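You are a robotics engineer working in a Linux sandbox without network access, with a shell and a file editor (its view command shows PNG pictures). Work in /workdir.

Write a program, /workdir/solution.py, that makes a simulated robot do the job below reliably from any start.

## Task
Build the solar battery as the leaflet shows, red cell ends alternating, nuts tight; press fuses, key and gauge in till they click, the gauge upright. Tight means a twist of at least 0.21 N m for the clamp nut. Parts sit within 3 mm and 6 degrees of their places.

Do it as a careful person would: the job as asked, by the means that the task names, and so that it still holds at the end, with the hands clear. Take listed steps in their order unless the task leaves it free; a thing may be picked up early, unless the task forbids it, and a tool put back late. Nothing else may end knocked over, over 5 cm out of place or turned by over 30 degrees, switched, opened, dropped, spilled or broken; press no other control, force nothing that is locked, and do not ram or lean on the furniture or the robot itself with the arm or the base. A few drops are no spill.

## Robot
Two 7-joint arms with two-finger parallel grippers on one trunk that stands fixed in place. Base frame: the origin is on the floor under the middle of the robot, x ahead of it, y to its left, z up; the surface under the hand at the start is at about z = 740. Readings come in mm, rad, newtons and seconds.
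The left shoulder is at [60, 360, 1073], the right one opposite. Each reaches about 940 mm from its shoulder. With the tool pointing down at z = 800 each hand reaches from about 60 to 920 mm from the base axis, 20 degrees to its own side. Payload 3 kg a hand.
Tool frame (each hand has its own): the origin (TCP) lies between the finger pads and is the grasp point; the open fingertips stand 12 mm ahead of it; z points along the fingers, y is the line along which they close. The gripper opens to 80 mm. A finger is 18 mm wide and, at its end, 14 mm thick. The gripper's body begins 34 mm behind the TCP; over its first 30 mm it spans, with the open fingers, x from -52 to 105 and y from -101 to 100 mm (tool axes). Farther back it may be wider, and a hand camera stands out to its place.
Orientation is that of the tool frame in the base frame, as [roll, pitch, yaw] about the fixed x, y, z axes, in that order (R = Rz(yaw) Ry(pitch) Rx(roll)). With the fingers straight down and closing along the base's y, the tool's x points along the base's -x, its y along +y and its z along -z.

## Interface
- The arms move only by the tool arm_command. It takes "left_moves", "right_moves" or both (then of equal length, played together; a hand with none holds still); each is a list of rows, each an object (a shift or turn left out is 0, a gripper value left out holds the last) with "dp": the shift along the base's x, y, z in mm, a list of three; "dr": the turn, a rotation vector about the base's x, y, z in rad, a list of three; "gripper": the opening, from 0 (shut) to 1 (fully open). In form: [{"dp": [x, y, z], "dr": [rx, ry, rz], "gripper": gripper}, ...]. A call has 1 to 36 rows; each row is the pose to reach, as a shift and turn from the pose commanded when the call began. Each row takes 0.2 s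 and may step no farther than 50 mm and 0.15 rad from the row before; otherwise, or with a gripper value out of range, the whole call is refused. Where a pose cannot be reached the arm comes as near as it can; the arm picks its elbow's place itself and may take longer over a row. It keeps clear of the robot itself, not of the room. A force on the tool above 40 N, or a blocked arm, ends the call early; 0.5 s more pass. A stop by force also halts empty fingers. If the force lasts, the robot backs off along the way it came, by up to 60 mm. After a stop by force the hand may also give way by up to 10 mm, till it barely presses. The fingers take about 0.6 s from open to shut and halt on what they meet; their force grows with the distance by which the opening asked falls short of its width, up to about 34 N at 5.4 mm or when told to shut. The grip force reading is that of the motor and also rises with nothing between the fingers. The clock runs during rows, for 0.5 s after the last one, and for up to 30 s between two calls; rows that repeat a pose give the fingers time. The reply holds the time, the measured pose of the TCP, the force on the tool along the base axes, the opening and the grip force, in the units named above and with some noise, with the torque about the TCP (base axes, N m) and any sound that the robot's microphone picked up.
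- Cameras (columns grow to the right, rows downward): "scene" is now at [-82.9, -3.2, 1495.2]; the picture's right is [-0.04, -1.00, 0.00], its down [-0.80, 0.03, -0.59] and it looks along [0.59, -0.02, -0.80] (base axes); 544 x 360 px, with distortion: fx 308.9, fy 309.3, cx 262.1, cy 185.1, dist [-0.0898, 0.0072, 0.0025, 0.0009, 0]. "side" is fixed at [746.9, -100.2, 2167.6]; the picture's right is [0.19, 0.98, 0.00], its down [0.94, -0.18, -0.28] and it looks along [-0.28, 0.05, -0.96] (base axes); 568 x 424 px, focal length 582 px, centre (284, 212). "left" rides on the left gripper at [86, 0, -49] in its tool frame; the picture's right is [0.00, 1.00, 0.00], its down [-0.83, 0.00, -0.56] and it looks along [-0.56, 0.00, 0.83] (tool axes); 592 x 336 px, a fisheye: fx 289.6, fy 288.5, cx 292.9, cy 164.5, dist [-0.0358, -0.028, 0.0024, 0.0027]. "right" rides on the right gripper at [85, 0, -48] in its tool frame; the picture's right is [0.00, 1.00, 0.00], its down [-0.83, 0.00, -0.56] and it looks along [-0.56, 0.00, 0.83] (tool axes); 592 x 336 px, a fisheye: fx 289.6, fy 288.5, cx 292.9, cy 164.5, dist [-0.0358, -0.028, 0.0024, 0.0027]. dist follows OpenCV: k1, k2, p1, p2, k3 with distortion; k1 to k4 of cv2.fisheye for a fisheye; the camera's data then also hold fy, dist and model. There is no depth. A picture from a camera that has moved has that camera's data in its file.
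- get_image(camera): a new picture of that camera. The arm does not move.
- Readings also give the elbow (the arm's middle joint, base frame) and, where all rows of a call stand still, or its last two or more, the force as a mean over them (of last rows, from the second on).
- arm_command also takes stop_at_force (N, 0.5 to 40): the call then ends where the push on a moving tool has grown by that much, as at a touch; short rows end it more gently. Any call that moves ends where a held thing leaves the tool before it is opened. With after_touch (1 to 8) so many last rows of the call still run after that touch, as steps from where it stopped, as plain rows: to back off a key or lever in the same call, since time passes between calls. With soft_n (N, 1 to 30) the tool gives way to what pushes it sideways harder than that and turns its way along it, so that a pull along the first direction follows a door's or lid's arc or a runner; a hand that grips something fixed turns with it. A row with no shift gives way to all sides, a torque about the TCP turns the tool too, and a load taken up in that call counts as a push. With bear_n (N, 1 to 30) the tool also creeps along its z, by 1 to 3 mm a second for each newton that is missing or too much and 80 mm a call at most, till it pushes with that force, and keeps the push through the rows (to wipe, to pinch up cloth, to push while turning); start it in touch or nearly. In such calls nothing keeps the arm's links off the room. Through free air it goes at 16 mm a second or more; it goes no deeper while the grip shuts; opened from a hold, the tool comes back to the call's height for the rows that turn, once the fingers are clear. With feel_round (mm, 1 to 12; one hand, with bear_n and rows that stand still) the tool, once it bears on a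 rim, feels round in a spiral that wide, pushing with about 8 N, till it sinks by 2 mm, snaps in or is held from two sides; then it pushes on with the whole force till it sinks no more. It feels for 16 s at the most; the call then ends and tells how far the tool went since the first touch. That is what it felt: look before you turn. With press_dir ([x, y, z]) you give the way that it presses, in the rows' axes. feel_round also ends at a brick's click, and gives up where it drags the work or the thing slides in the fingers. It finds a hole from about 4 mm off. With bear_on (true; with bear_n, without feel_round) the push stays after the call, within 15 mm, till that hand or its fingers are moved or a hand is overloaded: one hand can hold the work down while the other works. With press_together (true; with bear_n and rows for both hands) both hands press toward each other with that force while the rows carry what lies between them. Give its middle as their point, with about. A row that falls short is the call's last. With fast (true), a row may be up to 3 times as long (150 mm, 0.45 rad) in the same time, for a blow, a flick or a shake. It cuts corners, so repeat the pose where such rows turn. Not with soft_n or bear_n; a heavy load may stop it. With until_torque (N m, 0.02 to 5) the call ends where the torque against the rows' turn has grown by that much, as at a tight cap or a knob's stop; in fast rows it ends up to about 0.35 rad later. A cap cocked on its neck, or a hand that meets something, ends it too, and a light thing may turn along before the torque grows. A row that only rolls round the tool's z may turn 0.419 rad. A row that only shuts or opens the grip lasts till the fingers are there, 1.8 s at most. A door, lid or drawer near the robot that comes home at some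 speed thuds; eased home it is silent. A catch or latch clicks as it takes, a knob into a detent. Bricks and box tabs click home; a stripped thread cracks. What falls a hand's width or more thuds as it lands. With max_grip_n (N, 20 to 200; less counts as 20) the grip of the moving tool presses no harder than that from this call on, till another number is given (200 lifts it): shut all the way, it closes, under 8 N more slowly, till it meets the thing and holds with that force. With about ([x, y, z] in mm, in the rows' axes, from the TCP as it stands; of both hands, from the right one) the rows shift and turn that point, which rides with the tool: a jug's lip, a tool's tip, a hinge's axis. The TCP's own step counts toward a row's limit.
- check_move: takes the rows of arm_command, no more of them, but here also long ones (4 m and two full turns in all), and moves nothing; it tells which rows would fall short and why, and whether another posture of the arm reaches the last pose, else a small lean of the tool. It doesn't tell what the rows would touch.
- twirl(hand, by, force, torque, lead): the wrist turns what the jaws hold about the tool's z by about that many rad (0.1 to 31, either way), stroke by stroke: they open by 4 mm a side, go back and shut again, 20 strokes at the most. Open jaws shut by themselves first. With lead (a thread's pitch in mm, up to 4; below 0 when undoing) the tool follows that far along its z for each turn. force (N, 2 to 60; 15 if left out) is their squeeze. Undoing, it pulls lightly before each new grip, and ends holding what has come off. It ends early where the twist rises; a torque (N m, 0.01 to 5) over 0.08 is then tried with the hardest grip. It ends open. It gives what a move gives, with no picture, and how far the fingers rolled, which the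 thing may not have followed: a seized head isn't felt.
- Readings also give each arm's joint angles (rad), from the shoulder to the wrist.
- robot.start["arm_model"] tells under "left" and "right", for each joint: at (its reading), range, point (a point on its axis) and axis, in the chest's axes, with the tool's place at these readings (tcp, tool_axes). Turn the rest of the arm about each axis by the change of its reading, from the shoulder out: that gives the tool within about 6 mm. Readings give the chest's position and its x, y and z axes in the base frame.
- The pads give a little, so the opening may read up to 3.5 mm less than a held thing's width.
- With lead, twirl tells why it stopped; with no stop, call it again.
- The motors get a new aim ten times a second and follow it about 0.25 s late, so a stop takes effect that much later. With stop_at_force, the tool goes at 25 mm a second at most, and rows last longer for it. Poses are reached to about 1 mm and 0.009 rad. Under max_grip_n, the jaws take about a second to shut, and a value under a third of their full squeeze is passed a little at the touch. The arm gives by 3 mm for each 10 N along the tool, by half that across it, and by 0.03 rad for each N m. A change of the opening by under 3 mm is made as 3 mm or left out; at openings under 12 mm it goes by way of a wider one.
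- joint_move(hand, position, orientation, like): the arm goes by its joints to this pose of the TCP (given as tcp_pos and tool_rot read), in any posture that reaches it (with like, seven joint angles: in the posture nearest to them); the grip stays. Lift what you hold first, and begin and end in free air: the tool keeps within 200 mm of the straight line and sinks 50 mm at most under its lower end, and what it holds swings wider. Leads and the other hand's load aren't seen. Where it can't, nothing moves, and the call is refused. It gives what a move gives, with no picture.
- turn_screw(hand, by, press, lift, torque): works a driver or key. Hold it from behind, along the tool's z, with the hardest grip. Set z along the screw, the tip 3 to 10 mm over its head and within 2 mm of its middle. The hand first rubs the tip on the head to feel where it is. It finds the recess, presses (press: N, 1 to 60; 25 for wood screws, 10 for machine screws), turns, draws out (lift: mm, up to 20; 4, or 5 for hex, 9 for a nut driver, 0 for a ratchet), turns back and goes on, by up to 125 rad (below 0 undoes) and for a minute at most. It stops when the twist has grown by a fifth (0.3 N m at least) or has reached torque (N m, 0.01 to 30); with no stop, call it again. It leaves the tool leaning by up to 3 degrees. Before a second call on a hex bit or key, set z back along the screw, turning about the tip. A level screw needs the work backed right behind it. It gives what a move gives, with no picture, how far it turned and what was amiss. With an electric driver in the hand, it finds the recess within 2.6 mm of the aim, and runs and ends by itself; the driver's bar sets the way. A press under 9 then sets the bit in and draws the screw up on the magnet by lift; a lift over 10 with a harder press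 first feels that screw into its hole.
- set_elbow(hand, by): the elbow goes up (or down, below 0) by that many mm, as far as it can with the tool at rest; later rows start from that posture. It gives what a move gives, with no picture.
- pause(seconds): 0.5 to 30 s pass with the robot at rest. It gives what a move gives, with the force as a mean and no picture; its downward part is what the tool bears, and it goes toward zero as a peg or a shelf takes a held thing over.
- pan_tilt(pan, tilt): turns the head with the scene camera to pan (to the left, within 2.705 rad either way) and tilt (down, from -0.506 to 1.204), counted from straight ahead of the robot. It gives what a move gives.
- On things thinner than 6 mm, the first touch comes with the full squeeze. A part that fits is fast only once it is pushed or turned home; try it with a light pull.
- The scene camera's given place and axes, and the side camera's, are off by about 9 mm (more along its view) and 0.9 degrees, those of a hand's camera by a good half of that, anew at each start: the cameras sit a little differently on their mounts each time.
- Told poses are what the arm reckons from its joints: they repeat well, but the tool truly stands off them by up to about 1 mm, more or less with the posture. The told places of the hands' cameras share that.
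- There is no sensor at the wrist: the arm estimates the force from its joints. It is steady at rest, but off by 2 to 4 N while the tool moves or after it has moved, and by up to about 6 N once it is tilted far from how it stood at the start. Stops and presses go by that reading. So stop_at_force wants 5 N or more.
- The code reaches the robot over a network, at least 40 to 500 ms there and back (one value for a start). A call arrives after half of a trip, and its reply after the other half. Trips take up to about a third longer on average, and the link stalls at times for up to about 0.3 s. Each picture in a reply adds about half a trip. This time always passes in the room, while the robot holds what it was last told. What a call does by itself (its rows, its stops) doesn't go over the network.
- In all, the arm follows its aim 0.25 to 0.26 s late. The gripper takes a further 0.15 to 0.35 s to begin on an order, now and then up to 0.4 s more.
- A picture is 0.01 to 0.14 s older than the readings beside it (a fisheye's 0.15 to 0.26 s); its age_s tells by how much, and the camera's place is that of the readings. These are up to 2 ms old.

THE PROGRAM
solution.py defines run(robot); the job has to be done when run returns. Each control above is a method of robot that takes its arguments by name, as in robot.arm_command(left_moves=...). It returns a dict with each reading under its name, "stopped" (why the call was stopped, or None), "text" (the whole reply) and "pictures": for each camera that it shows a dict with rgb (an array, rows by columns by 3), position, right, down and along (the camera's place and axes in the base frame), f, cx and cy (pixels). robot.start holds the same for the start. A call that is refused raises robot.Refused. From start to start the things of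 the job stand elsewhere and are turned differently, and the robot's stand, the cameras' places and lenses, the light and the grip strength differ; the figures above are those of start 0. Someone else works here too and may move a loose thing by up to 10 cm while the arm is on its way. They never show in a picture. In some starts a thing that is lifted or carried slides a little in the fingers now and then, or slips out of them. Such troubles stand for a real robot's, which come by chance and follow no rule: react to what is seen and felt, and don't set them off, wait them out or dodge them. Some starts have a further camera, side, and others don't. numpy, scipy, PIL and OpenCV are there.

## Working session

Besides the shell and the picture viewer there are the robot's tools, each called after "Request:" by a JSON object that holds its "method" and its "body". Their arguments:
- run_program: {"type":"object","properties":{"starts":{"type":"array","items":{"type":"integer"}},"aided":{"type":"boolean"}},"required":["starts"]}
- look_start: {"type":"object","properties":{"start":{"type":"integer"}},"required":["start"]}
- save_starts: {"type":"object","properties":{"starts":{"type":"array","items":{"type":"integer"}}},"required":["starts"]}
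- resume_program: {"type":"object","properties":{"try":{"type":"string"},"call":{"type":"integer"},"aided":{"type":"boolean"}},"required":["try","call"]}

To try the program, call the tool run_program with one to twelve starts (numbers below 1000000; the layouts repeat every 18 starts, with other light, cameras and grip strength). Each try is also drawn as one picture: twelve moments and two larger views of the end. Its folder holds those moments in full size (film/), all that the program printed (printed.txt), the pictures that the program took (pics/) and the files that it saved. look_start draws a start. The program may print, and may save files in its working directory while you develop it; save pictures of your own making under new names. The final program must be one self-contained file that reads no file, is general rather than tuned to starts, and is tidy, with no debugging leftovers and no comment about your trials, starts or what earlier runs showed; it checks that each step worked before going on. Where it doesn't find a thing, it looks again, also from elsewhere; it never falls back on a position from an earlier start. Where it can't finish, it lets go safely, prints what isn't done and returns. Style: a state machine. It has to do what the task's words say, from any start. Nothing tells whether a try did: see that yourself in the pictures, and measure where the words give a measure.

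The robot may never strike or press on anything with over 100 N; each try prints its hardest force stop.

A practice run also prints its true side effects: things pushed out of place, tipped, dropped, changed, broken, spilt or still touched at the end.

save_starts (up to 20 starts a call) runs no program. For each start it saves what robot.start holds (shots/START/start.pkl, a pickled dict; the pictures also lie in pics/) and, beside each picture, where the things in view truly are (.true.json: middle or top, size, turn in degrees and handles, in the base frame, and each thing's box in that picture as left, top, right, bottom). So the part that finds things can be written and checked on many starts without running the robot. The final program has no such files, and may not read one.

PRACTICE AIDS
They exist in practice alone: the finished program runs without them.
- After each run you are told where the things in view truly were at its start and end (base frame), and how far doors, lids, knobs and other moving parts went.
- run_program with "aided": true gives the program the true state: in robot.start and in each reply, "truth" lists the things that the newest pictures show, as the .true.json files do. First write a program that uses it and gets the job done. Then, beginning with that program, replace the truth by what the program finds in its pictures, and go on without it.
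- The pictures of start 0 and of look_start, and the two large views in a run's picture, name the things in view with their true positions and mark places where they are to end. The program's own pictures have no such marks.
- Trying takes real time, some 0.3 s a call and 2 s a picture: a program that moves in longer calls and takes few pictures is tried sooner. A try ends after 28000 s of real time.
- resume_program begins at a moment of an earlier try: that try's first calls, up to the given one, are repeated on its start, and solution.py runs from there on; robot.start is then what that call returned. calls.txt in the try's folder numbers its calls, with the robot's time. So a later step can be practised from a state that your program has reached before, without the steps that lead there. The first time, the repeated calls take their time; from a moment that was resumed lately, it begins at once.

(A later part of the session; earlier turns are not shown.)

```bash
cd /workdir && cat src/d_vision.py
```

```text
# ---------------------------------------------------------------- pictures

def ramp(value, zero, one):
    return np.clip((value - zero) / (one - zero), 0, 1)


def band(value, a, b, c, d):
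    return ramp(value, a, b) * ramp(value, d, c)


class Lens:
    """What is learnt about one camera: how it truly sits on its mount, and how it shows the table's green."""

    def __init__(self):
        self.mount = np.zeros(6)
        self.greens = []

    def balance(self, rgb):
        hue, saturation, value = cv2.split(cv2.cvtColor(rgb, cv2.COLOR_RGB2HSV))
        table = (hue > 38) & (hue < 80) & (saturation > 35) & (value > 30) & (value < 215)
        if table.mean() > 0.08 or not self.greens:
            self.greens.append(np.median(rgb[table], 0) if table.any() else np.array([92.0, 110.0, 84.0]))
        cast = np.median([g / g[1] for g in self.greens], 0)
        return np.array([0.835, 1.0, 0.765]) / cast * 110 / np.median([g[1] for g in self.greens])


class View:
    """A picture and the camera that took it. hands are the (pose, opening) of the hands that may hide things."""

    def __init__(self, picture, lens, hands=()):
        self.lens = lens
        self.image = (picture["rgb"] * lens.balance(picture["rgb"])).astype(np.float32)
        u, _, vt = np.linalg.svd(np.array([picture["right"], picture["down"], picture["along"]], float).T)
        self.told = pose(picture["position"], u @ vt)
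        self.focal = np.array([picture["f"], picture.get("fy", picture["f"])], float)
        self.centre = np.array([picture["cx"], picture["cy"]], float)
        self.dist = np.array(picture.get("dist", np.zeros(5)), float)
        self.fisheye = picture.get("model") == "fisheye"
        self.hulls = []
        for T, opening in hands:
            own = length(apply(T, CAMERA_PLACE) - self.eye) < 30
            if own or length(T[:3, 3] - self.eye) < 400 or not self.fisheye:
                self.hulls += [(hull.placed(T, opening), hull) for hull in ([*FINGERS, PALM] if own else HAND)]

    @property
    def T(self):
        return self.told @ pose(self.lens.mount[:3], rot(self.lens.mount[3:]))

    @property
    def eye(self):
        return apply(self.told, self.lens.mount[:3])

    def project(self, points):
        """Pixels of the points; those outside the lens's field fall far outside the picture."""
        q = apply(inv(self.T), points)
        k, radius = self.dist, length(q[..., :2])
        off_axis = np.arctan2(radius, q[..., 2])
        if self.fisheye:
            t2 = off_axis ** 2
            bent = off_axis * (1 + t2 * (k[0] + t2 * (k[1] + t2 * (k[2] + t2 * k[3]))))
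            m = q[..., :2] * (bent / np.maximum(radius, 1e-9))[..., None]
        else:
            x, y = (q[..., i] / np.maximum(q[..., 2], 1) for i in (0, 1))
            r2 = x * x + y * y
            g = 1 + r2 * (k[0] + r2 * (k[1] + r2 * k[4]))
            m = np.stack([x * g + 2 * k[2] * x * y + k[3] * (r2 + 2 * x * x),
                          y * g + k[2] * (r2 + 2 * y * y) + 2 * k[3] * x * y], -1)
        return np.where((off_axis < 0.98)[..., None], m * self.focal + self.centre, -1000.0)

    def slopes(self, points):
        """The points' pixels, and how these change per mm along each base axis."""
        pixels = self.project(points + np.vstack([np.zeros(3), 0.01 * np.eye(3)])[:, None])
        return pixels[0], np.moveaxis(pixels[1:] - pixels[0], 0, -1) / 0.01

    def inside(self, pixels, border=3):
        rows, columns = self.image.shape[:2]
        return np.all((pixels > border) & (pixels < [columns - 1 - border, rows - 1 - border]), -1)

    def sees(self, points, things=(), margin=1.5):
        """Which points are in the picture and hidden neither by a hand nor by one of the things."""
        seen, eye = self.inside(self.project(points)), self.eye
        if not seen.any():
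            return seen
        middle = points[seen].mean(0)
        extent, way = length(points[seen] - middle).max() + margin, middle - eye

        def in_the_way(centre, radius):
            t = min(max((centre - eye) @ way / (way @ way), 0), 1)
            return math.dist(centre, eye + t * way) < radius + extent * min(1, 1.3 * t + 0.2)

        for T, hull in self.hulls:
            if in_the_way(apply(T, hull.middle), hull.radius):
                seen[seen] = ~hull.hides(apply(inv(T), points[seen]), apply(inv(T), eye), margin)
        for thing in things:
            if in_the_way(thing.middle, thing.shape.radius):
                seen[seen] = ~thing.hides(points[seen], eye)
        return seen

    def covered(self, things, colours=None):
        """The pixels that the hands and the things take up; if colours are given, only their pieces in those."""
        mask = np.zeros(self.image.shape[:2], np.uint8)
        clouds = [apply(thing.T, wire) for thing in things for colour, wire in thing.shape.wires
                  if colours is None or colour in colours]
        clouds += [apply(T, hull.skin) for T, hull in self.hulls if hull is not PALM]
        for cloud in clouds:
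            pixels = self.project(cloud)
            pixels = np.rint(pixels[pixels[:, 0] > -1000]).astype(np.int32)
            if len(pixels) > 2:
                cv2.fillConvexPoly(mask, cv2.convexHull(pixels), 1)
        return cv2.dilate(mask, np.ones((5, 5), np.uint8)) > 0

    @cached_property
    def colours(self):
        """For each pixel, how well it fits each of COLOURS, from 0 to 255."""
        rgb = cv2.GaussianBlur(self.image, (0, 0), 0.7)
        hue = (cv2.cvtColor(rgb, cv2.COLOR_RGB2HSV)[..., 0] + 60) % 360 - 60
        value = rgb.max(-1)
        depth = (value - rgb.min(-1)) / (value + 10)
        green = (rgb[..., 1] - (rgb[..., 0] + rgb[..., 2]) / 2) / (value + 50)
        plain = ramp(depth * (value + 10) / (value + 25), 0.27, 0.19) * ramp(green, 0.085, 0.055)
        fits = {"table": band(hue, 68, 82, 165, 185) * ramp(green, 0.045, 0.08),
                "red": band(hue, -35, -22, 9, 15) * ramp(depth, 0.22, 0.36),
                "orange": band(hue, 9, 15, 36, 44) * ramp(depth, 0.4, 0.54),
                "yellow": band(hue, 32, 39, 54, 60) * ramp(depth, 0.38, 0.52),
                "lime": band(hue, 47, 54, 72, 82) * ramp(depth, 0.3, 0.42),
                "blue": band(hue, 180, 195, 240, 255) * ramp(depth, 0.26, 0.4),
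                "wood": band(hue, 8, 15, 38, 48) * band(depth, 0.18, 0.28, 0.58, 0.7),
                "black": np.maximum(plain * ramp(value, 95, 70), ramp(value, 58, 40) * ramp(depth, 0.45, 0.35)),
                "grey": plain * band(value, 25, 45, 150, 185),
                "white": plain * ramp(value, 95, 135),
                "brass": band(hue, 12, 22, 65, 80) * ramp(depth, 0.15, 0.3),
                "metal": plain * ramp(value, 45, 75)}
        return (255 * np.stack([fits[colour] for colour in COLOURS])).astype(np.uint8)

    @cached_property
    def ridges(self):
        """For each pixel, the edges near it: a complex number whose angle is twice that of their normal."""
        rgb = cv2.GaussianBlur(self.image, (0, 0), 0.7)
        rise = cv2.Sobel(rgb, -1, 1, 0, scale=0.125) + 1j * cv2.Sobel(rgb, -1, 0, 1, scale=0.125)
        doubled = np.sum(rise ** 2, -1) / (25 + 0.25 * rgb.mean(-1)) ** 2
        doubled *= ramp(np.sqrt(np.abs(doubled)), 0.05, 0.3) / (np.abs(doubled) + 1e-9)
        return ndimage.gaussian_filter(doubled, 1.0).astype(np.complex64)

    def index(self, pixels):
        rows, columns = self.image.shape[:2]
        return tuple(np.clip(pixels[..., k] + 0.5, 0, size - 1).astype(int) for k, size in ((1, rows), (0, columns)))

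    def likeness(self, pixels, paints):
        """How well the pixels fit the colours of these numbers, from 0 to 1."""
        return self.colours[(paints, *self.index(pixels))] / 255.0

    def sample(self, pixels):
        flat = pixels.reshape(len(pixels), -1, 2).astype(np.float32)
        colours = cv2.remap(self.image, flat, None, cv2.INTER_CUBIC, borderMode=cv2.BORDER_REPLICATE)
        return colours.reshape(*pixels.shape[:-1], 3)


# ---------------------------------------------------------------- poses from edges

@dataclass
class Edges:
    """A model's edge points in one view: how far off the picture's edges lie, in pixels across each edge."""
    points: np.ndarray
    slope: np.ndarray
    offset: np.ndarray
    trust: np.ndarray


def edge_points(view, shape, T, others):
    """The shape's edge points that the view should show, with their pixels, slopes and directions in the picture."""
    local, tangents = shape.contours(apply(inv(T), view.eye))
    points = apply(T, local)
    seen = view.sees(points + 0.5 * unit(view.eye - points), others)
    points, tangents = points[seen], tangents[seen] @ T[:3, :3].T
    pixels, slopes = view.slopes(points)
    along, scale = np.einsum("nij,nj->ni", slopes, tangents), np.abs(slopes).max((1, 2), initial=0)
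    keep = (length(along) > 0.25 * scale) & (scale < 20)
    return points[keep], pixels[keep], slopes[keep], unit(along[keep])


def ridge_match(shape, T, views, others, shifts, most=300):
    """For each shift of the pose, how well the shape's edges lie near like edges of the pictures."""
    total, count = np.zeros(len(shifts)), 1
    for view in views:
        points, pixels, slopes, along = edge_points(view, shape, T, others)
        k = thinned(np.arange(len(points)), most)
        near = view.ridges[view.index(pixels[k] + moved(slopes[k], shifts))]
        total, count = total - (near @ (along[k] @ [1, -1j]) ** 2).real, count + len(k)
    return total / count


def moved(slopes, shifts):
    """How far each of the shifts takes each point in the picture."""
    return (shifts @ slopes.reshape(-1, 3).T).reshape(len(shifts), -1, 2)


def thinned(items, most):
    if len(items) <= most:
        return items
    return items[np.unique((np.arange(most) * 0.61803 % 1 * len(items)).astype(int))]


def snapped(shape, T, views, others, shifts, turns):
    """The best by its edges among the pose's shifts and turns about the vertical."""
    poses = [turned(T, Z * turn, apply(T, shape.middle)) for turn in turns]
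    scores = np.array([ridge_match(shape, P, views, others, shifts) for P in poses])
    turn, shift = np.unravel_index(scores.argmax(), scores.shape)
    return shifted(poses[turn], shifts[shift])


def find_edges(view, shape, T, others, reach):
    """Looks up to reach pixels to both sides of each edge point that the view should show."""
    points, pixels, slopes, along = edge_points(view, shape, T, others)
    if len(points) < 3:
        return Edges(np.zeros((0, 3)), np.zeros((0, 3)), np.zeros(0), np.zeros(0))
    across = along[:, ::-1] * [1, -1]
    steps = np.arange(-round(2 * reach) - 3, round(2 * reach) + 4) / 2
    grid = (pixels[:, None, None] + steps[:, None, None] * across[:, None, None]
            + np.array([-1.0, 0.0, 1.0])[:, None] * along[:, None, None])
    profile = ndimage.gaussian_filter1d(view.sample(grid).mean(2), 0.8, axis=1, mode="nearest")
    change = length(profile[:, 2:] - profile[:, :-2])
    before, here, after, steps = change[:, :-2], change[:, 1:-1], change[:, 2:], steps[2:-2]
    contrast = here / (25 + 0.25 * profile[:, 2:-2].mean(-1))
    merit = np.sqrt(contrast) * np.exp(-0.5 * (steps / (0.8 * reach)) ** 2) * ((here >= before) & (here > after))
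    pick = np.arange(len(points)), merit.argmax(1)
    bend = np.minimum(before[pick] - 2 * here[pick] + after[pick], -1e-6)
    offset = steps[pick[1]] + 0.5 * np.clip(0.5 * (before[pick] - after[pick]) / bend, -0.5, 0.5)
    trust = ramp(contrast[pick], 0.06, 0.35) * (merit[pick] > 0)
    return Edges(points, np.einsum("ni,nij->nj", across, slopes), offset, trust)


def weights(edges, reach):
    """Edges that lie far off count less, and so do those down at the table, where shadows pass for edges."""
    clear = 0.05 + ramp(edges.points[:, 2] - TABLE_Z, 1.5, 4)
    return edges.trust * clear / (1 + (edges.offset / (0.3 * reach)) ** 2) ** 2


@dataclass
class Leeway:
    """How far a pose may be from what was expected: shifts along and turns about some axes."""
    shift: tuple
    turn: tuple
    axes: np.ndarray = field(default_factory=lambda: np.eye(3))

    def stiffness(self):
        frame = np.kron(np.eye(2), self.axes)
        return frame @ np.diag(1 / np.square([*self.shift, *self.turn])) @ frame.T


STANDING = Leeway((30, 30, 0.15), (0.001, 0.001, 0.5))
LOOSE = Leeway((10, 10, 4), (0.2, 0.2, 0.3))
MOUNT_SPREAD = np.array([8, 8, 15, 0.02, 0.02, 0.02])
UNCALIBRATED = Leeway((30, 30, 10), (0.01, 0.01, 0.5))


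def pose_rows(edges, middle):
    return np.hstack([edges.slope, np.cross(edges.points - middle, edges.slope)])


def pose_error(shape, T, expected):
    return np.r_[apply(T, shape.middle) - apply(expected, shape.middle), rotvec(T @ inv(expected))]


def nudged(shape, T, step):
    return shifted(turned(T, step[3:], apply(T, shape.middle)), step[:3])


def fit(shape, expected, views, leeway, others=(), reaches=(5, 4, 3, 2, 2, 1.5, 1.5)):
    """The pose near the expected one at which the shape's edges lie best on those in the views."""
    T, stiffness = expected, leeway.stiffness()
    for reach in reaches:
        normal, pull = stiffness.copy(), -stiffness @ pose_error(shape, T, expected)
        for view in views:
            edges = find_edges(view, shape, T, others, reach)
            rows = pose_rows(edges, apply(T, shape.middle))
            weighted = rows.T * weights(edges, reach)
            normal += weighted @ rows
            pull += weighted @ edges.offset
        T = nudged(shape, T, np.linalg.solve(normal, pull))
    return T


def edge_match(shape, T, views, others=()):
    """The share of the shape's edge points in sight that lie on an edge of the picture, and their number."""
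    found = [find_edges(view, shape, T, others, 2) for view in views]
    hits = np.concatenate([e.trust * np.exp(-0.5 * (e.offset / 0.7) ** 2) for e in found])
    return hits.sum() / max(len(hits), 1), len(hits)


def calibrate(lens, views, things, reaches):
    """Fits a camera's mount together with the standing things that its views show."""
    starts, n = [thing.T for thing in things], len(things)
    mount_stiffness = np.diag(1 / MOUNT_SPREAD ** 2)
    for reach in reaches:
        normal, pull = np.zeros((6 * n + 6, 6 * n + 6)), np.zeros(6 * n + 6)
        normal[:6, :6], pull[:6] = mount_stiffness, -mount_stiffness @ lens.mount
        for k, (thing, start) in enumerate(zip(things, starts)):
            own = np.arange(6 * k + 6, 6 * k + 12)
            stiffness = Leeway((30, 30, 0.5), (0.001, 0.001, 0.5)).stiffness()
            normal[np.ix_(own, own)] += stiffness
            pull[own] -= stiffness @ pose_error(thing.shape, thing.T, start)
            for view in views:
                edges = find_edges(view, thing.shape, thing.T, [t for t in things if t is not thing], reach)
                of_mount = -pose_rows(edges, view.eye) @ np.kron(np.eye(2), view.told[:3, :3])
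                rows, used = np.hstack([of_mount, pose_rows(edges, thing.middle)]), np.r_[0:6, own]
                weighted = rows.T * weights(edges, reach)
                normal[np.ix_(used, used)] += weighted @ rows
                pull[used] += weighted @ edges.offset
        step = np.linalg.solve(normal, pull)
        lens.mount = lens.mount + step[:6]
        for k, thing in enumerate(things):
            thing.T = nudged(thing.shape, thing.T, step[6 * k + 6:6 * k + 12])


# ---------------------------------------------------------------- poses from colour

def colour_match(shape, T, views, others=(), shifts=np.zeros((1, 3)), most=260):
    """For each shift of the pose: the pixels that have the shape's colours, and the pixels that it covers."""
    good, covered = np.zeros(len(shifts)), 0.0
    for view in views:
        eye = apply(inv(T), view.eye)
        facing = np.sum(unit(eye - shape.skin) * shape.normal, 1)
        k = thinned(np.flatnonzero(facing > 0.1), most)
        stride = np.sum(facing > 0.1) / max(len(k), 1)
        k = k[~shape.hides(shape.skin[k] + 0.3 * shape.normal[k], eye)]
        points = apply(T, shape.skin[k] + 0.3 * shape.normal[k])
        seen = view.sees(points, others)
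        if seen.any():
            k, points = k[seen], points[seen]
            pixels, slopes = view.slopes(points)
            area = stride * shape.area[k] * facing[k] * (view.focal[0] / length(points - view.eye)) ** 2
            good += view.likeness(pixels + moved(slopes, shifts), shape.paint[k]) @ area
            covered += area.sum()
    return good, covered


def resting(shape, axes, at, level):
    """The pose in which the shape, turned so, lies on a level with its middle over a point."""
    T = pose(axes=axes)
    return shifted(T, [*(at[:2] - apply(T, shape.middle)[:2]), level - apply(T, shape.hull)[:, 2].min()])


def placements(shape, rest, at, level, views, others, radius, turns):
    """The shape in one of its rests at each turn about the vertical, shifted to where its colours fit best."""
    stride = max(radius / 5, 1.5)
    shifts = lattice(*[np.arange(-radius, radius + 0.1, stride)] * 2, [0])
    found = []
    for turn in turns:
        T = resting(shape, rot(Z * turn) @ rest, at, level)
        good, covered = colour_match(shape, T, views, others, shifts)
        found.append((2 * good.max() - covered, shifted(T, shifts[good.argmax()])))
    return found


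def find_case(view):
    """The case's rough pose, from its grey deck and dark pockets amid the table; None if the view doesn't show it."""
    grid = lattice(np.arange(200, 950, 5.0), np.arange(-500, 550, 5.0), [TABLE_Z + 36])
    pixels = view.project(grid)
    maps = {c: (view.likeness(pixels, COLOURS.index(c)) * view.inside(pixels)).reshape(150, -1)
            for c in ("table", "grey", "black")}
    maps["pocket"], maps["around"] = maps["black"] * (1 - maps["grey"] / 2), 1 - np.maximum(maps["grey"], maps["black"])
    around = lattice(*[np.arange(-200, 201, 5.0)] * 2, [0])
    guesses = []
    for turn in np.arange(-0.8, 0.81, 0.08):
        x, y, _ = (around @ rot(Z * turn)).T
        body = (np.abs(x + 38) < 75) & (np.abs(y) < 125)
        pockets = (np.abs(x) < 27) & (np.abs(y) < 80)
        zones = {"grey": body & ~pockets, "pocket": pockets, "around": ~body & (np.abs(x + 45) < 110) & (np.abs(y) < 150)}
        score = np.prod([cv2.filter2D(maps[c], -1, zone.reshape(81, 81) / zone.sum()) for c, zone in zones.items()], 0)
        guesses.append((score.max(), pose([*grid[score.argmax(), :2], TABLE_Z], rot(Z * turn))))
    T = max(guesses, key=lambda guess: guess[0])[1]
    shifts = lattice(*[np.arange(-24, 25, 3.0)] * 2, np.arange(-18, 19, 6.0))
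    T = snapped(CASE, T, [view], (), shifts, np.arange(-0.2, 0.21, 0.025))
    T = fit(CASE, T, [view], UNCALIBRATED, reaches=(3, 3, 2, 2, 2))
    match, count = edge_match(CASE, T, [view])
    return T if match > 0.45 and count > 300 else None


def calibrate_on_case(lens, views):
    """Finds how a hand camera sits on its mount, from views of the case from several sides. Returns its pose."""
    lens.mount = np.zeros(6)
    corners = lattice((-113, 37), (-125, 125), (DECK,))
    sightings = [(view, T) for view in views if (T := find_case(view)) is not None]
    if len(sightings) < 3:
        raise Trouble("the hand's camera doesn't show the case")
    pixels = [view.project(apply(T, corners)) for view, T in sightings]

    def standing(p):
        return pose([p[6], p[7], TABLE_Z], rot(Z * p[8]))

    def misfit(p):
        lens.mount = p[:6]
        off = [view.project(apply(standing(p), corners)) - seen for (view, _), seen in zip(sightings, pixels)]
        return np.r_[np.clip(off, -200, 200).ravel(), p[:6] / MOUNT_SPREAD]

    first = sightings[0][1]
    best = least_squares(misfit, np.r_[np.zeros(6), first[:2, 3], heading(first)], loss="soft_l1", x_scale="jac").x
    lens.mount, case = best[:6], Thing(CASE, standing(best))
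    calibrate(lens, views, [case], (3, 3, 2, 2, 1.5, 1.5, 1.5))
    if edge_match(CASE, case.T, views)[0] < 0.55:
        raise Trouble("the views of the case don't agree")
    return case.T
```

```bash
cd /workdir && cat src/g_finder.py
```

```text
# ---------------------------------------------------------------- finding things

CHART_STEP = 5.0
CHART_X, CHART_Y = np.arange(150, 1000, CHART_STEP), np.arange(-750, 850, CHART_STEP)
LOOKALIKES = {"red": {"red", "orange"}, "orange": {"red", "orange", "wood", "brass"}, "blue": {"blue"},
              "yellow": {"yellow", "lime", "brass"}, "lime": {"yellow", "lime"}}


class Chart:
    """What a set of views shows on the table beside the known things."""

    def __init__(self, views, things, on_table=None):
        self.views, self.things = views, list(things)
        self.open = [~view.covered(things) for view in views]
        self.on_table = self.table_top() if on_table is None else on_table

    def greenness(self):
        """For each point of the chart, how much it looks like the table, and how well it is seen."""
        found = self.votes(lattice(CHART_X, CHART_Y, [TABLE_Z]), [COLOURS.index("table")], self.open)
        return [chart.reshape(len(CHART_X), -1) for chart in found]

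    def table_top(self):
        """Which points of the chart are on the table and not behind the leaflet."""
        points = lattice(CHART_X, CHART_Y, [TABLE_Z])
        green = points[ndimage.binary_opening(self.greenness()[0] > 0.6, iterations=2).ravel(), :2]
        outline = ConvexHull(green, qhull_options="QJ").equations if len(green) > 3 else np.array([[0, 0, 1.0]])
        on_table = (points[:, :2] @ outline[:, :2].T + outline[:, 2]).max(1) < -3
        for leaflet in (thing for thing in self.things if thing.shape is LEAFLET):
            local = apply(inv(leaflet.T), points)
            on_table &= (local[:, 2] > 0) | (np.abs(local[:, 1]) > LEAFLET.high[1] + 8)
        return on_table

    def clutter(self):
        """Which points of the chart are taken up by things that are too broad for parts."""
        green, weight = self.greenness()
        core = ndimage.distance_transform_edt((green < 0.35) & (weight > 0.5) & self.on_table.reshape(green.shape))
        return ndimage.binary_dilation(core * CHART_STEP > 40, iterations=12).ravel()

    def votes(self, points, paints, masks):
        """How far the views agree that the points have one of these colours, and the weight of the views at each point."""
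        total, weight = np.zeros(len(points)), np.full(len(points), 0.2)
        for view, unexplained in zip(self.views, masks):
            distance = length(points - view.eye)
            near = np.flatnonzero(distance < 520)
            pixels = view.project(points[near])
            index = view.index(pixels)
            share = view.inside(pixels) * unexplained[index] * np.minimum(300 / distance[near], 1.5) ** 2
            total[near] += share * np.max([view.colours[paint][index] for paint in paints], 0) / 255
            weight[near] += share
        return total / weight, weight

    def spots(self, shape, rest, count, masks):
        """The places at which the views show most of the shape's colours."""
        lying = apply(resting(shape, rest, np.zeros(3), TABLE_Z), shape.hull)
        extent = np.ptp(lying, axis=0)
        points = lattice(CHART_X, CHART_Y, [TABLE_Z + max(0.6 * extent[2], extent[2] - 40)])
        painted = np.bincount(shape.paint, shape.area, len(COLOURS)) * [colour != "metal" for colour in COLOURS]
        chart = self.votes(points, np.flatnonzero(painted > 0.05 * shape.area.sum()), masks)[0].reshape(len(CHART_X), -1)
        inner, outer = (ndimage.gaussian_filter(chart, size / CHART_STEP).ravel()
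                        for size in (0.25 * extent[:2].min(), 0.8 * extent[:2].max()))
        chart = (inner - outer) * self.on_table
        found, least = [], max(0.15, 0.35 * chart.max())
        while len(found) < count and chart.max() > least:
            found.append(points[chart.argmax()])
            chart[length(points - found[-1]) < 6 + 0.6 * extent[:2].max()] = 0
        return found

    def near(self, point):
        return best_views(self.views, point, self.things, 4) or self.views[-4:]

    def standing(self, shape, count):
        """Candidates for things of a shape that stand on the table as they usually do."""
        return [examine(shape, shape.rests[0], at, TABLE_Z, near, self.things)
                for at in self.spots(shape, shape.rests[0], count + (2 if shape.radius > 50 else 4), self.open)
                if (near := best_views(self.views, at, self.things, 4))]

    def tumbled(self, shape, count):
        """Candidates for things of a shape that lie any way: also on other things, or propped up by them."""
        masks = [~view.covered(self.things, LOOKALIKES.get(shape.colour)) for view in self.views]
        found = []
        for k, rest in enumerate(shape.rests):
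            for at in self.spots(shape, rest, count + 2, masks):
                top = level_at(at, self.things)
                levels = {TABLE_Z, top} | ({TABLE_Z + RACK_FLOOR} if shape is INSULATOR and k == 0 and top > TABLE_Z else set())
                for level in levels:
                    found.append(examine(shape, rest, at, level, self.near([*at[:2], top + 10]), self.things))
                    found[-1].quality -= 0.04 * (k > 0)
        found.sort(key=lambda thing: -thing.quality)
        if found and found[min(count, len(found)) - 1].quality < 0.75:
            found += [propped(thing, self.near(thing.middle + 10 * Z), self.things) for thing in found[:count + 5]]
        return found

    def take(self, pool, wanted, least=0.5):
        """Adds the best of the candidates to the known things, as far as they are wanted and there is room for them."""
        wanted, found = list(wanted), []
        for thing in sorted(pool, key=lambda thing: -thing.quality):
            if thing.quality > least and thing.shape in wanted and not any(overlap(thing, t) for t in self.things + found):
                wanted.remove(thing.shape)
                found.append(thing)
        self.things += found
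        self.open = [was & ~view.covered(found) for was, view in zip(self.open, self.views)]

    def find(self, wanted):
        self.take([thing for shape, count in Counter(wanted).items() for thing in self.standing(shape, count)], wanted)

    def find_again(self, wanted, guesses):
        """Finds things that may lie any way. guesses are things as they may well be."""
        pool = [settled(guess, self.near(guess.middle + guess.shape.radius * Z), self.things)
                for guess in guesses if guess.shape in wanted]
        self.take(pool + [thing for shape, count in Counter(wanted).items() for thing in self.tumbled(shape, count)], wanted)


def best_views(views, point, things, count):
    """The nearest views that show a point, from different sides."""
    point = np.asarray(point)
    showing = [view for view in views if view.sees(point[None], things)[0] and view.inside(view.project(point), 12)]
    chosen = []
    while showing and len(chosen) < count:
        chosen.append(min(showing, key=lambda view: length(view.eye - point) * (1 + sum(
            0.5 * ramp(angle(view.eye - point, other.eye - point), 0.5, 0) for other in chosen))))
        showing.remove(chosen[-1])
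    return chosen


def judged(shape, T, views, things):
    """The thing at this pose, with how well the views bear it out, from 0 to 1."""
    good, covered = colour_match(shape, T, views, things)
    match, count = edge_match(shape, T, views, things)
    return Thing(shape, T, quality=math.sqrt(good[0] / (covered + 20) * match * count / (count + 6)))


def turns_of(shape, rest, step):
    """The turns about the vertical that give the shape, in this rest, a different look."""
    upright = abs(rest[2, 2]) > 0.99
    if upright and not shape.folds:
        return [0.0]
    return np.arange(0, 2 * PI / (shape.folds if upright else 1) - 1e-6, step)


def examine(shape, rest, at, level, views, things):
    """The shape at the pose near a place that suits the views best, when it lies in this rest."""
    step, radius = float(np.clip(9 / shape.radius, 0.08, PI / 10)), float(np.clip(0.7 * shape.radius, 12, 70))
    rough = sorted(placements(shape, rest, at, level, views, things, radius, turns_of(shape, rest, step)),
                   key=lambda placement: -placement[0])
    rival = next((T for _, T in rough if length(rotvec(T @ inv(rough[0][1]))) > 1), None)
    found = []
    for T in [rough[0][1]] + [rival] * (rival is not None):
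        reach = np.arange(-3, 3.1) * max(1.0, radius / 15)
        turns = np.arange(-3, 4) * step / 2 if len(rough) > 1 else [0.0]
        T = snapped(shape, T, views, things, lattice(reach, reach, [0]), turns)
        found.append(judged(shape, fit(shape, T, views, STANDING, things, (3, 2, 2, 1.5)), views, things))
    return max(found, key=lambda thing: thing.quality)


def settled(guess, views, things):
    """The thing at the pose near a guess, or a little over it, that suits the views best."""
    shifts = lattice(*[np.arange(-4, 4.1, 2)] * 2, np.arange(-2, 13, 2))
    T = snapped(guess.shape, guess.T, views, things, shifts, [0.0])
    thing = judged(guess.shape, fit(guess.shape, T, views, Leeway((3, 3, 3), (0.05, 0.05, 0.1)), things), views, things)
    return replace(thing, fitted=guess.fitted, quality=thing.quality + 0.03)


def propped(rough, views, things):
    """The thing at the pose, tilted any way from a rough one, that suits the views best."""
    shape, T = rough.shape, rough.T
    for turn, axis in itertools.product((0.4, 0.3, 0.2, 0.15, 0.1), (X, Y, Z)):
        shifts = lattice(*[np.arange(-2, 3) * turn * shape.radius / 4] * 3)
        poses = [turned(T, axis * turn * k, apply(T, shape.middle)) for k in (0, -1, 1)]
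        scores = np.array([2 * good - covered for good, covered in (colour_match(shape, P, views, things, shifts) for P in poses)])
        best, shift = np.unravel_index((scores - 0.01 * abs(scores.max()) * length(shifts)).argmax(), scores.shape)
        T = shifted(poses[best], shifts[shift])
    T = fit(shape, fit(shape, T, views, LOOSE, things), views, LOOSE, things)
    if shape is INSULATOR and T[2, 2] < 0:
        T = turned(T, T[:3, 0] * PI, apply(T, shape.middle))
    if not shape.folds and abs(T[2, 2]) < 0.9:
        T = T @ pose(axes=rot(Z * math.atan2(-T[2, 1], -T[2, 0])))
    thing = judged(shape, T, views, things)
    return replace(thing, quality=thing.quality - 0.07 - 0.05 * max(0, TABLE_Z - 1.5 - foot_of(thing)))


def is_gone(thing, view, others):
    """Whether the view shows the bare table where the thing should be."""
    points, paints = apply(thing.T, thinned(thing.shape.skin, 200)), thinned(thing.shape.paint, 200)
    seen, pixels = view.sees(points, others), view.project(points)
    bare = view.likeness(pixels, COLOURS.index("table")) - view.likeness(pixels, paints)
    return seen.mean() > 0.5 and bare[seen].mean() > 0.7


def in_fingers(part, tool, view):
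    """A held part's pose: between the pads as before, unless the view shows that it has slid down and turned."""
    shape, closing = part.shape, tool[:3, 1]
    firm = fit(shape, part.T, [view], Leeway((0.3, 1, 0.05), (0.002, 0.002, 0.002), tool[:3, :3]), (), (3, 2, 1.5, 1.5))
    fall = unit(closing * closing[2] - Z)
    shifts = np.outer(np.arange(-2, 12.1), fall)
    poses = [turned(firm, closing * turn, tool[:3, 3]) for turn in np.arange(-3, 4) * 0.05]
    scores = np.array([ridge_match(shape, T, [view], (), shifts) for T in poses])
    turn, shift = np.unravel_index(scores.argmax(), scores.shape)
    leeway = Leeway((0.5, 1, 2), (0.002, 0.05, 0.002), np.array([np.cross(closing, fall), closing, fall]).T)
    slid = fit(shape, shifted(poses[turn], shifts[shift]), [view], leeway, (), (3, 2, 1.5, 1.5))
    way = length(apply(slid, shape.hull) - apply(firm, shape.hull)).mean()
    gain = judged(shape, slid, [view], ()).quality - judged(shape, firm, [view], ()).quality
    note("in hand", view.n, pose_error(shape, inv(tool) @ firm, inv(tool) @ part.T)[:3].round(1), "slid", pose_error(shape, inv(tool) @ slid, inv(tool) @ firm)[[0, 2]].round(1), np.degrees(pose_error(shape, inv(tool) @ slid, inv(tool) @ firm)[4]).round(1), way, judged(shape, firm, [view], ()).quality, gain, "SLID" * bool(way > 2.5 and gain > 0.13))
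    return slid if way > 2.5 and gain > 0.13 else firm


def overlap(a, b):
    """Whether two things can't both be where they seem to be."""
    if a.fitted and (b.fitted or b.shape is CASE) or (a.shape, b.shape) == (INSULATOR, RACK) and a.upright:
        return False
    return things_gap(a, b) < -3 or length(a.middle - b.middle) < 0.5 * np.min([t.shape.high - t.shape.low for t in (a, b)]) + 6


def find_leaflet(views, case):
    """The leaflet, which leans back behind the case."""
    T = resting(LEAFLET, LEAFLET.rests[0], apply(case.T, [245, 0, 0]), TABLE_Z)
    views = sorted(views, key=lambda view: -view.sees(apply(T, LEAFLET.skin[::9])).sum())[:8]
    for step in (20, 8):
        shifts = lattice([0], np.arange(-6, 7) * step, [0])
        T = shifted(T, shifts[colour_match(LEAFLET, T, views, [case], shifts)[0].argmax()])
        T = snapped(LEAFLET, T, views, [case], lattice(*[np.arange(-7, 8) * 3] * 2, [0]), np.arange(-4, 5) * step / 500)
    return judged(LEAFLET, fit(LEAFLET, T, views, STANDING, [case]), views, [case])


def dial_ink(x, y):
    """How much red, green and blue the print takes from the gauge's dial: ticks, needle and lettering."""
    radius, bearing = np.hypot(x + 2.4, y), np.arctan2(y, x + 2.4)
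    ticks = sum(ramp(radius * np.abs(bearing - tick), 1.8, 0) for tick in np.linspace(-PI / 3, PI / 3, 9))
    ticks, red = ticks * band(radius, 9.6, 11.2, 12.8, 14.4), bearing > 0.65
    black = (ramp(radius * np.abs(wrap(bearing - PI / 3)), 1.8, 0) * ramp(radius, 11, 9.4)
             + 0.5 * band(x, -10.3, -8.8, -7, -5.5) * ramp(np.abs(y), 7.6, 6.1))
    return black[..., None] + ticks[..., None] * np.where(red[..., None], [-0.5, 1.5, 1.5], [1.3, 0.2, 1.1])


def dial_upward(T, views, things):
    """The gauge's pose turned so that x points up its dial: to the middle of the scale, away from the lettering."""
    turns = np.radians(np.arange(360))
    bearing, radius = np.meshgrid(turns, np.arange(2, 14, 0.5), indexing="ij")
    face = np.stack([radius * np.cos(bearing), radius * np.sin(bearing), np.full(radius.shape, GAUGE.high[2])], -1)
    ink, score = np.fft.rfft(dial_ink(face[..., 0], face[..., 1]), axis=0).conj(), np.zeros(len(turns))
    for view in views:
        seen = view.sees(apply(T, face.reshape(-1, 3)), things).reshape(radius.shape)
        if seen.mean() > 0.6:
            matches, eye = [], apply(inv(T), view.eye) - GAUGE.high * Z
            for shift in lattice(*[np.arange(-1.2, 1.3, 0.4)] * 2, [0]):
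                colours = view.sample(view.project(apply(T, face + shift)))
                dark = 1 - colours / np.percentile(colours[seen], 80, axis=0)
                dark = (dark - dark[seen].mean(0)) * (seen * radius)[..., None]
                matches.append(np.fft.irfft(np.sum(ink * np.fft.rfft(dark, axis=0), (1, 2))))
            score += np.max(matches, 0) * eye[2] ** 2 / length(eye) ** 3
    return T @ pose(axes=rot(Z * turns[score.argmax()]))
```

```bash
cd /workdir && cat rehearse.py t6.py t10.py smoke.py devrun.py build.py ed.py; cat tr.sh
```

```text
"""job_at(RUN, snap_call, call): the Job as it was (things from the snapshot, arms from the log)"""
import sys,types,pickle,glob,os
os.system('cd /workdir; cp solution.py tmp/_keep.py; python3 build.py dev; cp solution.py tmp/_devsol.py; cp tmp/_keep.py solution.py')
mod=types.ModuleType('solution'); sys.modules['solution']=mod; G=mod.__dict__
exec(compile(open('/workdir/tmp/_devsol.py').read(),'/workdir/tmp/_devsol.py','exec'),G); G['OFFLINE']=True; globals().update({k:v for k,v in G.items() if not k.startswith('__')})
def job_at(run,snap,call=None):
    d=pickle.load(open(glob.glob(f'/workdir/runs/{run}*/rec.pkl')[0],'rb')); s=d['snaps'][snap]
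    class Rb: start=s['start']; Refused=KeyError; n=snap; snaps={}; events=[]
    j=Job(Rb); restore(j,s); j.log=d['log']; j.n0=d['n0']
    if call: state_at(j,call)
    return j
def state_at(j,call):
    r=[r for _,_,r in j.log[:call+1-j.n0] if 'left_tcp_pos' in r][-1]
    for a in j.arms: a.read(r)
def todo(j): return [s for s in j.steps if not s.part]
from t6split import *
from mock import Mock
def gd(g): return f"w{g.width:.0f} p{g.T[:3,3].round(0)} z{g.T[:3,2].round(2)}"+' rough'*g.rough
verbose=len(sys.argv)==2
g=lattice(CHART_X,CHART_Y); on_table=(g[:,0]>240)&(g[:,0]<950)&(g[:,1]>-600)&(g[:,1]<700)
for k in map(int,sys.argv[1:]):
    th=split(saved(k)); m=Mock(k,globals()); arms=[Arm(m,'right'),Arm(m,'left')]; case=th[0]; out=''; steps=leaflet_steps(); T0=time.time(); moves=0
    while steps:
        st=steps[0]; parts=[t for t in th if t.shape is st.shape and not t.fitted]; t0=time.time()
        if not parts: out+=' [%s missing]'%st.shape.name; steps.pop(0); continue
        p=next_plan(arms,th,steps,case,on_table) if moves<5 else None
        if p is None:
            P=Planner(arms,[t for t in th if t is not parts[0]],Counter())
            out+=f' [NO PLAN {st.shape.name} lifts {len(P.holds(parts[0].T,st.shape.grips))//2} {len(P.holds(parts[0].T,pinches(parts[0])))//2} at {parts[0].middle}]'; part=parts[0]; part.T=case.T@st.place
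        else:
            part=p.part; final=length(p.target[:3,3]-(case.T@st.place)[:3,3])<1
            out+=' '+p.holds[0].arm.name[0]+'>'*(len(p.holds)-1)+('' if final else f'({part.shape.name}{"~"*p.holds[0].grip.rough})')
            if verbose or p.holds[0].grip.rough: print(part.shape.name,p.holds[0].arm.name,' > '.join(gd(h.grip) for h in p.holds),'cost %.1f'%p.cost,round(time.time()-t0,1),'' if final else ('ASIDE',part.middle,p.target[:3,3]))
            part.T=p.target
            if not final: moves+=1; continue
        part.fitted=True; steps.pop(0); moves=0
    print(k,out,round(time.time()-T0),flush=True)
"""plans for every rest of every part, alone on the table"""
from t6split import *
from mock import Mock
def gd(g): return f"w{g.width:.0f} z{g.T[:3,2].round(1)}"+' rough'*g.rough
g=lattice(CHART_X,CHART_Y); on_table=(g[:,0]>240)&(g[:,0]<950)&(g[:,1]>-600)&(g[:,1]<700)
th=split(saved(0)); m=Mock(0,globals()); arms=[Arm(m,'right'),Arm(m,'left')]; case=th[0]; steps=leaflet_steps(); seen=set()
for i,st in enumerate(steps):
    nm=st.shape.name.split()[-1]+str(st.shape.radius>100)
    if nm in seen or (sys.argv[1:] and st.shape.name.split()[-1] not in sys.argv): continue
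    seen.add(nm); done=[Thing(s.shape,case.T@s.place,True) for s in steps[:i]]
    for k,rest in enumerate(st.shape.rests):
        out=''; t0=time.time()
        for at,turn in (((400,-300),0.3),((600,300),2.0),((330,100),4),((650,-400),5.2)):
            part=Thing(st.shape,resting(st.shape,rot(Z*turn)@rest,np.array(at),TABLE_Z))
            p=next_plan(arms,th[:2]+done+[part],steps[i:],case,on_table)
            out+=' | '+('NONE' if not p else p.holds[0].arm.name[0]+'>'*(len(p.holds)-1)+'~'*p.holds[0].grip.rough+'*'*int(length(p.target[:3,3]-(case.T@st.place)[:3,3])>1))
        print(st.shape.name,k,rest[2].round(1),out,p and ' > '.join(gd(h.grip) for h in p.holds),round(time.time()-t0),flush=True)
"""runs the built solution on the kinematic mock, with the survey's result taken from tmp/things{k}.pkl"""
import sys,pickle,os,numpy as np
from mock import Mock
G={'__name__':'solution'}; import types; mod=types.ModuleType('solution'); sys.modules['solution']=mod; G=mod.__dict__
exec(compile(open('/workdir/solution.py').read(),'solution.py','exec'),G); G['OFFLINE']=True; globals().update({k:v for k,v in G.items() if not k.startswith('__')})
G['fit']=lambda shape,T,*a,**k:T
G['dial_upward']=lambda T,*a:T
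G['note']=lambda *a:None
G['judged']=lambda s,T,*a:Thing(s,T,quality=0.9)
def _discover(j,views): j.things+=j.lost; j.lost=[]
Job.discover=_discover
G['is_gone']=lambda *a:False
G['in_fingers']=lambda part,*a:part.T
for k in map(int,sys.argv[1:]):
    m=Mock(k,G); by={s.name:s for s in _ALL}
    def survey(j):
        th=[Thing(by[n],T) for n,T,q in pickle.load(open(f'tmp/things{k}.pkl','rb'))]; r=[t for t in th if t.shape is FULL_RACK][0]; r.shape=RACK
        j.things=th+[Thing(INSULATOR,r.T@pose([0,y,RACK_FLOOR])) for y in RACK_Y]; j.case=th[0]; m.job=j
        g=lattice(CHART_X,CHART_Y); j.on_table=(g[:,0]>240)&(g[:,0]<950)&(g[:,1]>-600)&(g[:,1]<700)
        return j.choose
    Job.survey=survey
    if G['SNAP']:
        d=pickle.loads(G['_zl'].decompress(G['_b64'].b64decode(G['SNAP'])))
        for n,e in zip(('right','left'),d['arms']):
            a=m.arms[n]; a.T,a.joints=e['T'],e['joints']; m.state.update({n+'_tcp_pos':a.T[:3,3].tolist(),n+'_tool_rot':Rotation.from_matrix(a.T[:3,:3]).as_euler('xyz').tolist(),n+'_joint angles':a.joints.tolist(),n+'_grip_width':e['opening']})
        def rs(j,d,f=restore): f(j,d); m.job=j
        G['restore']=rs
    run(m); print('start',k,'calls',m.calls,'rows',m.rows)

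# ================= development only =================
import pickle as _pk, time as _tm, traceback as _tb, base64 as _b64, zlib as _zl
np.set_printoptions(precision=2,suppress=True,linewidth=170)
SNAP=None; STOP_AFTER=99; OFFLINE=False
_ALL=[FULL_RACK,CASE,BLOCK,RACK,LEAFLET,KEY,GAUGE,INSULATOR,CELL,LINK,PRESSURE_PLATE,NUT,*FUSES.values(),*TERMINALS.values()]
def note(*a): print('   ',*[round(x,2) if isinstance(x,float) else x for x in a])
class Recorder:
    def __init__(s,robot,start=None,n=0):
        s._r=robot; s.start=dict(start or {},**robot.start); s.Refused=robot.Refused; s.n=s.n0=n; s.log=[('start',{},s.strip(s.start))]; s.snaps={}; s.events=[]
    def strip(s,r): return {k:({c:{a:b for a,b in p.items() if a!='rgb'} for c,p in v.items()} if k=='pictures' else v) for k,v in r.items()}
    def __getattr__(s,name):
        if name.startswith('_'): raise AttributeError(name)
        f=getattr(s._r,name)
        def call(**kw):
            s.n+=1
            r=f(**kw); s.log.append((name,kw,s.strip(r)))
            t=' | '.join(l for l in r.get('text','').split('\n') if l and not l.startswith(('time_s','left_','right_','chest','head pan','left joints','right joints','taken')))
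            for a,b in (('the force on the tool changed by as much as was asked',''),('; the commanded pose now lies on the row\'s line, as far along as the tool got',''),('; the commanded pose is now the measured one',''),('tool went since the first touch','went')): t=t.replace(a,b)
            if t and not t.endswith('hand): '): print(f'      [{s.n}] {name}:',t[:300])
            return r
        return call
    def dump(s):
        if not OFFLINE: _pk.dump(dict(log=s.log,snaps=s.snaps,n0=s.n0,events=s.events),open('rec.pkl','wb'))
def snapshot(j):
    ix=lambda t:None if t is None or t not in j.things else j.things.index(t)
    return dict(n=j.robot.n,start={k:v for k,v in j.robot.start.items() if k!='pictures'},things=[(t.shape.name,t.T.copy(),t.fitted) for t in j.things],
      steps=[(ix(s.part),s.troubles) for s in j.steps],lost=[(t.shape.name,t.T.copy()) for t in j.lost],on_table=np.packbits(j.on_table),
      arms=[dict(mount=a.lens.mount,greens=list(a.lens.greens),ready=a.ready,T=a.T,joints=a.joints,opening=a.opening) for a in j.arms])
def restore(j,d):
    by={s.name:s for s in _ALL}
    j.things=[Thing(by[n],T,f) for n,T,f in d['things']]; j.case=j.things[0]; j.on_table=np.unpackbits(d['on_table'])[:len(CHART_X)*len(CHART_Y)]>0
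    j.lost=[Thing(by[n],T) for n,T in d.get('lost',())]
    for s,(i,t) in zip(j.steps,d['steps']): s.part=None if i is None else j.things[i]; s.troubles=t
    for a,e in zip(j.arms,d['arms']):
        a.lens.mount=e['mount']; a.lens.greens=list(e['greens'])
        for k in ('ready','T','joints','opening'): setattr(a,k,e[k])
def _wrap(name):
    f=getattr(Job,name)
    def g(j):
        if name=='choose':
            j.robot.snaps[j.robot.n]=snapshot(j)
            if sum(s.part is not None for s in j.steps)>=STOP_AFTER: print('STOP at call',j.robot.n); return None
        n=j.robot.n; r=f(j)
        if name=='choose' and j.plan and r==j.approach:
            p=j.plan; gd=lambda g:f"w{g.width:.0f} p{g.T[:3,3].round(0)} z{g.T[:3,2].round(2)}"+' rough'*g.rough
            print(f'@{n} {p.part.shape.name} at {p.part.middle.round(0)} {p.holds[0].arm.name} '+' > '.join(gd(h.grip) for h in p.holds)+f' to {p.target[:3,3].round(0)} yaw {yaw_and_tilt(p.target@p.holds[-1].grip.T)[0]:.1f} cpu {_tm.process_time():.0f}')
        return r
    g.__name__=name; setattr(Job,name,g)
_wrap('choose')
_look=Mover.look
def _dev_look(j,arm):
    v=_look(j,arm); v.n=j.robot.n
    j.robot.events.append((v.n,arm.name,[(t.shape.name,t.T.copy()) for t in j.things],[(a.T,a.opening) for a in j.arms],arm.lens.mount.copy(),list(arm.lens.greens)))
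    return v
Mover.look=_dev_look
_sight=Job.sighted
def _dev_sight(j,part,leeway,*a):
    T=part.T; ok=_sight(j,part,leeway,*a)
    e=pose_error(part.shape,part.T,T)
    note('sight',j.views[-1].n,e[:3].round(1),np.degrees(e[3:]).round(1),judged(part.shape,part.T,j.views[-2:],j.around(part)).quality,'' if ok else 'NOT')
    return ok
Job.sighted=_dev_sight
_disc=Job.discover
def _dev_disc(j,views):
    old=list(j.things); _disc(j,views)
    for t in j.things:
        if t not in old: note('FOUND',t.shape.name,t.middle.round(0),'up',t.T[2,:3].round(2),t.quality)
    if j.missing(): note('MISSING',[s.name for s in j.missing()])
Job.discover=_dev_disc
def run(robot):
    d=SNAP and _pk.loads(_zl.decompress(_b64.b64decode(SNAP)))
    robot=Recorder(robot,d and d['start'],d['n'] if d else 0)
    try:
        job=Job(robot)
        if d: restore(job,d)
        job.run(job.choose if d else job.find_case)
    except Exception: print(_tb.format_exc()[-1500:])
    finally:
        robot.dump(); print('.'*1500); print('calls',robot.n,'cpu',round(_tm.process_time()),'done',sum(s.part is not None for s in job.steps),'troubles',[(s.shape.name,s.troubles) for s in job.steps if s.troubles])
"""build.py [dev] [snap=RUN:CALL] [stop=N] [extra.py]"""
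import glob,sys,pickle,base64,zlib
src=''.join(open(f).read() for f in sorted(glob.glob('/workdir/src/*.py')))
for a in sys.argv[1:]:
    if a=='dev': src+=open('/workdir/devrun.py').read()
    elif a.startswith('snap='):
        run,n=a[5:].split(':'); d=pickle.load(open(glob.glob(f'/workdir/runs/{run}*/rec.pkl')[0],'rb'))['snaps'][int(n)]
        src+='\nSNAP=%r\n'%base64.b64encode(zlib.compress(pickle.dumps(d))).decode()
    elif a.startswith('stop='): src+='\nSTOP_AFTER=%s\n'%a[5:]
    else: src+=open(a).read()
open('/workdir/solution.py','w').write(src)
compile(src,'solution.py','exec')
def sub(f,a,b):
    f='/workdir/'+f; s=open(f).read(); assert s.count(a)==1,(f,s.count(a),a); open(f,'w').write(s.replace(a,b))
def cut(f,a,b,new):
    """replace from the start of a up to (not including) b"""
    f='/workdir/'+f; s=open(f).read(); i=s.index(a); j=s.index(b,i) if b else len(s); open(f,'w').write(s[:i]+new+s[j:])
#!/bin/bash
# tr.sh RUN [before] [after]: context of each trouble
for d in runs/$1*; do echo "=== $d"; grep -v "^\.\.\.\." $d/printed.txt | awk '!(s==$0){print} {s=$0}' | grep -E -B${2:-4} -A${3:-2} "^[a-z ]+: |Traceback|MISSING" | cut -c1-${4:-175} | head -${5:-40}; done
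```

```bash
cd /workdir && export OMP_NUM_THREADS=1 OPENBLAS_NUM_THREADS=1 && cat t6split.py mock.py | head -120; (time python3 t6.py 0 1 2 3 4 5 > tmp/t6a.txt 2>&1 &) ; time python3 t6.py 6 8 11 14 16 2>&1 | tail -30; sleep 20; cat tmp/t6a.txt
```

```text
from dev import *
def split(th):
    r=[t for t in th if t.shape is FULL_RACK][0]
    return [t for t in th if t is not r]+[Thing(RACK,r.T)]+[Thing(INSULATOR,r.T@pose([0,y,RACK_FLOOR])) for y in RACK_Y]
"""kinematic stand-in for the robot (smoke tests only)"""
import pickle,numpy as np,copy
class Mock:
    class Refused(Exception): pass
    def __init__(s,k,G):
        s.G=G; s.start=pickle.load(open(f'/workdir/shots/{k}/start.pkl','rb')); s.state={k:v for k,v in s.start.items() if k!='pictures'}
        s.arms={n:G['Arm'](s,n) for n in('left','right')}; s.rows=0; s.calls=0
        for a in s.arms.values(): a.limits=a.limits+[-0.1,0.1]
    def reply(s): return dict(s.state,stopped=None,text='')
    def arm_command(s,**kw):
        G=s.G; s.calls+=1
        for n,a in s.arms.items():
            rows=kw.get(n+'_moves')
            if not rows: continue
            assert 1<=len(rows)<=36
            P=[G['pose'](a.T[:3,3]+r.get('dp',0),G['rot'](r.get('dr',[0,0,0]))@a.T[:3,:3]) for r in rows]
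            for p,q in zip([a.T]+P,P):
                assert G['length'](p[:3,3]-q[:3,3])<=50.01 and G['length'](G['rotvec'](p@G['inv'](q)))<=0.1501,'row too long'
            j=a.follow(a.joints,P); s.rows+=len(rows)
            if j is None: print('MOCK: out of reach',n,P[-1][:3,3])
            else: a.joints=j
            a.T=P[-1]
            s.state[n+'_tcp_pos']=a.T[:3,3].tolist(); s.state[n+'_tool_rot']=G['Rotation'].from_matrix(a.T[:3,:3]).as_euler('xyz').tolist(); s.state[n+'_joint angles']=a.joints.tolist()
            for r in rows:
                if 'gripper' in r:
                    s.state[n+'_grip_width']=80*r['gripper'] or s.job.arms[n=='left'].grip.width-1
        if 'bear_n' in kw: return dict(s.reply(),text='heard: snap')
        return s.reply()
    def joint_move(s,hand,position,orientation,like):
        s.arms[hand].joints=np.array(like); s.state[hand+'_joint angles']=like; s.calls+=1; return s.reply()
    def twirl(s,**kw): return dict(s.reply(),stopped='the twist at the wrist rose to the torque asked for')
    def get_image(s,camera): return {'pictures':{camera:s.start['pictures'][camera]},'text':''}
if __name__=='__main__':
    import sys,runpy,os
    G=runpy.run_path('/workdir/solution.py'); os.chdir('/workdir/tmp')
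    for k in map(int,sys.argv[1:]):
        m=Mock(k,G); G['run'](m); print('start',k,'calls',m.calls,'rows',m.rows)
key right w41 p[-5. -0. 18.] z[0.95 0.15 0.28] rough cost 11.9 2.0 ('ASIDE', array([ 618.72, -150.36,  750.5 ]), array([ 407.03, -227.8 ,  756.41]))
6  r> r> l(pressure plate) r> r(key~) r> l l l l l l l r r r r(link) r r r r r l 15
8  r> r(blue fuse) l> r> r> l l l l l l l l l r r l l l l r 18
yellow fuse right w40 p[-11.   1.  18.] z[ 0.96 -0.28 -0.1 ] rough cost 12.5 3.1 ('ASIDE', array([508.11, -25.85, 744.38]), array([ 656.09, -134.52,  744.4 ]))
11  r> r(blue fuse) r> r(yellow fuse~) r> r(pressure plate) l> l l l l l l l r l l l l l r r r 16
blue fuse left w36 p[-11.  -2.  17.] z[0.96 0.13 0.27] rough cost 10.7 2.9 ('ASIDE', array([594.36, -76.55, 744.53]), array([ 363.27, -116.98,  744.4 ]))
key right w39 p[-6. -4. 20.] z[ 0.98 -0.09  0.2 ] rough cost 12.4 1.6 ('ASIDE', array([ 799.21, -207.81,  750.51]), array([ 757.58, -242.83,  756.41]))
14  r> l(blue fuse~) l> l(yellow fuse) l> r(key~) r> r l l l l l l l l r r l r l l r 20
16  l> r> l> r> r l l l l l l l(cell) r r r r r r l r(nut) l r 15
0  r> r> l(pressure plate) r> r> l r l l(insulating plate) l l r l r(link) r l r r r r l r r 18
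1  r> l(blue fuse) l> r> r> r l l l l l l r r r r l r l l r 16
blue fuse right w38 p[-9. -1. 18.] z[ 1.  0. -0.] rough cost 9.8 2.5 ('ASIDE', array([425.39, -47.59, 744.44]), array([300.66,   3.01, 744.4 ]))
2  l> r(blue fuse~) r> l(yellow fuse) l> r> r r r l l l l r r r r r r r l r 18
3  r> l> l(yellow fuse) r> r> r l l l l l l l r r r l l l r r 18
4  r> r> l(yellow fuse) r> l(pressure plate) l(key) r> r l l l l l l l l l r r l l l r 15
5  r> r> l(yellow fuse) r> r> r l l l(insulating plate) l l l l r l r r l l l l r 17
real	1m26.464s
user	1m21.840s
sys	0m0.112s

real	1m42.994s
user	1m35.548s
sys	0m0.127s
```

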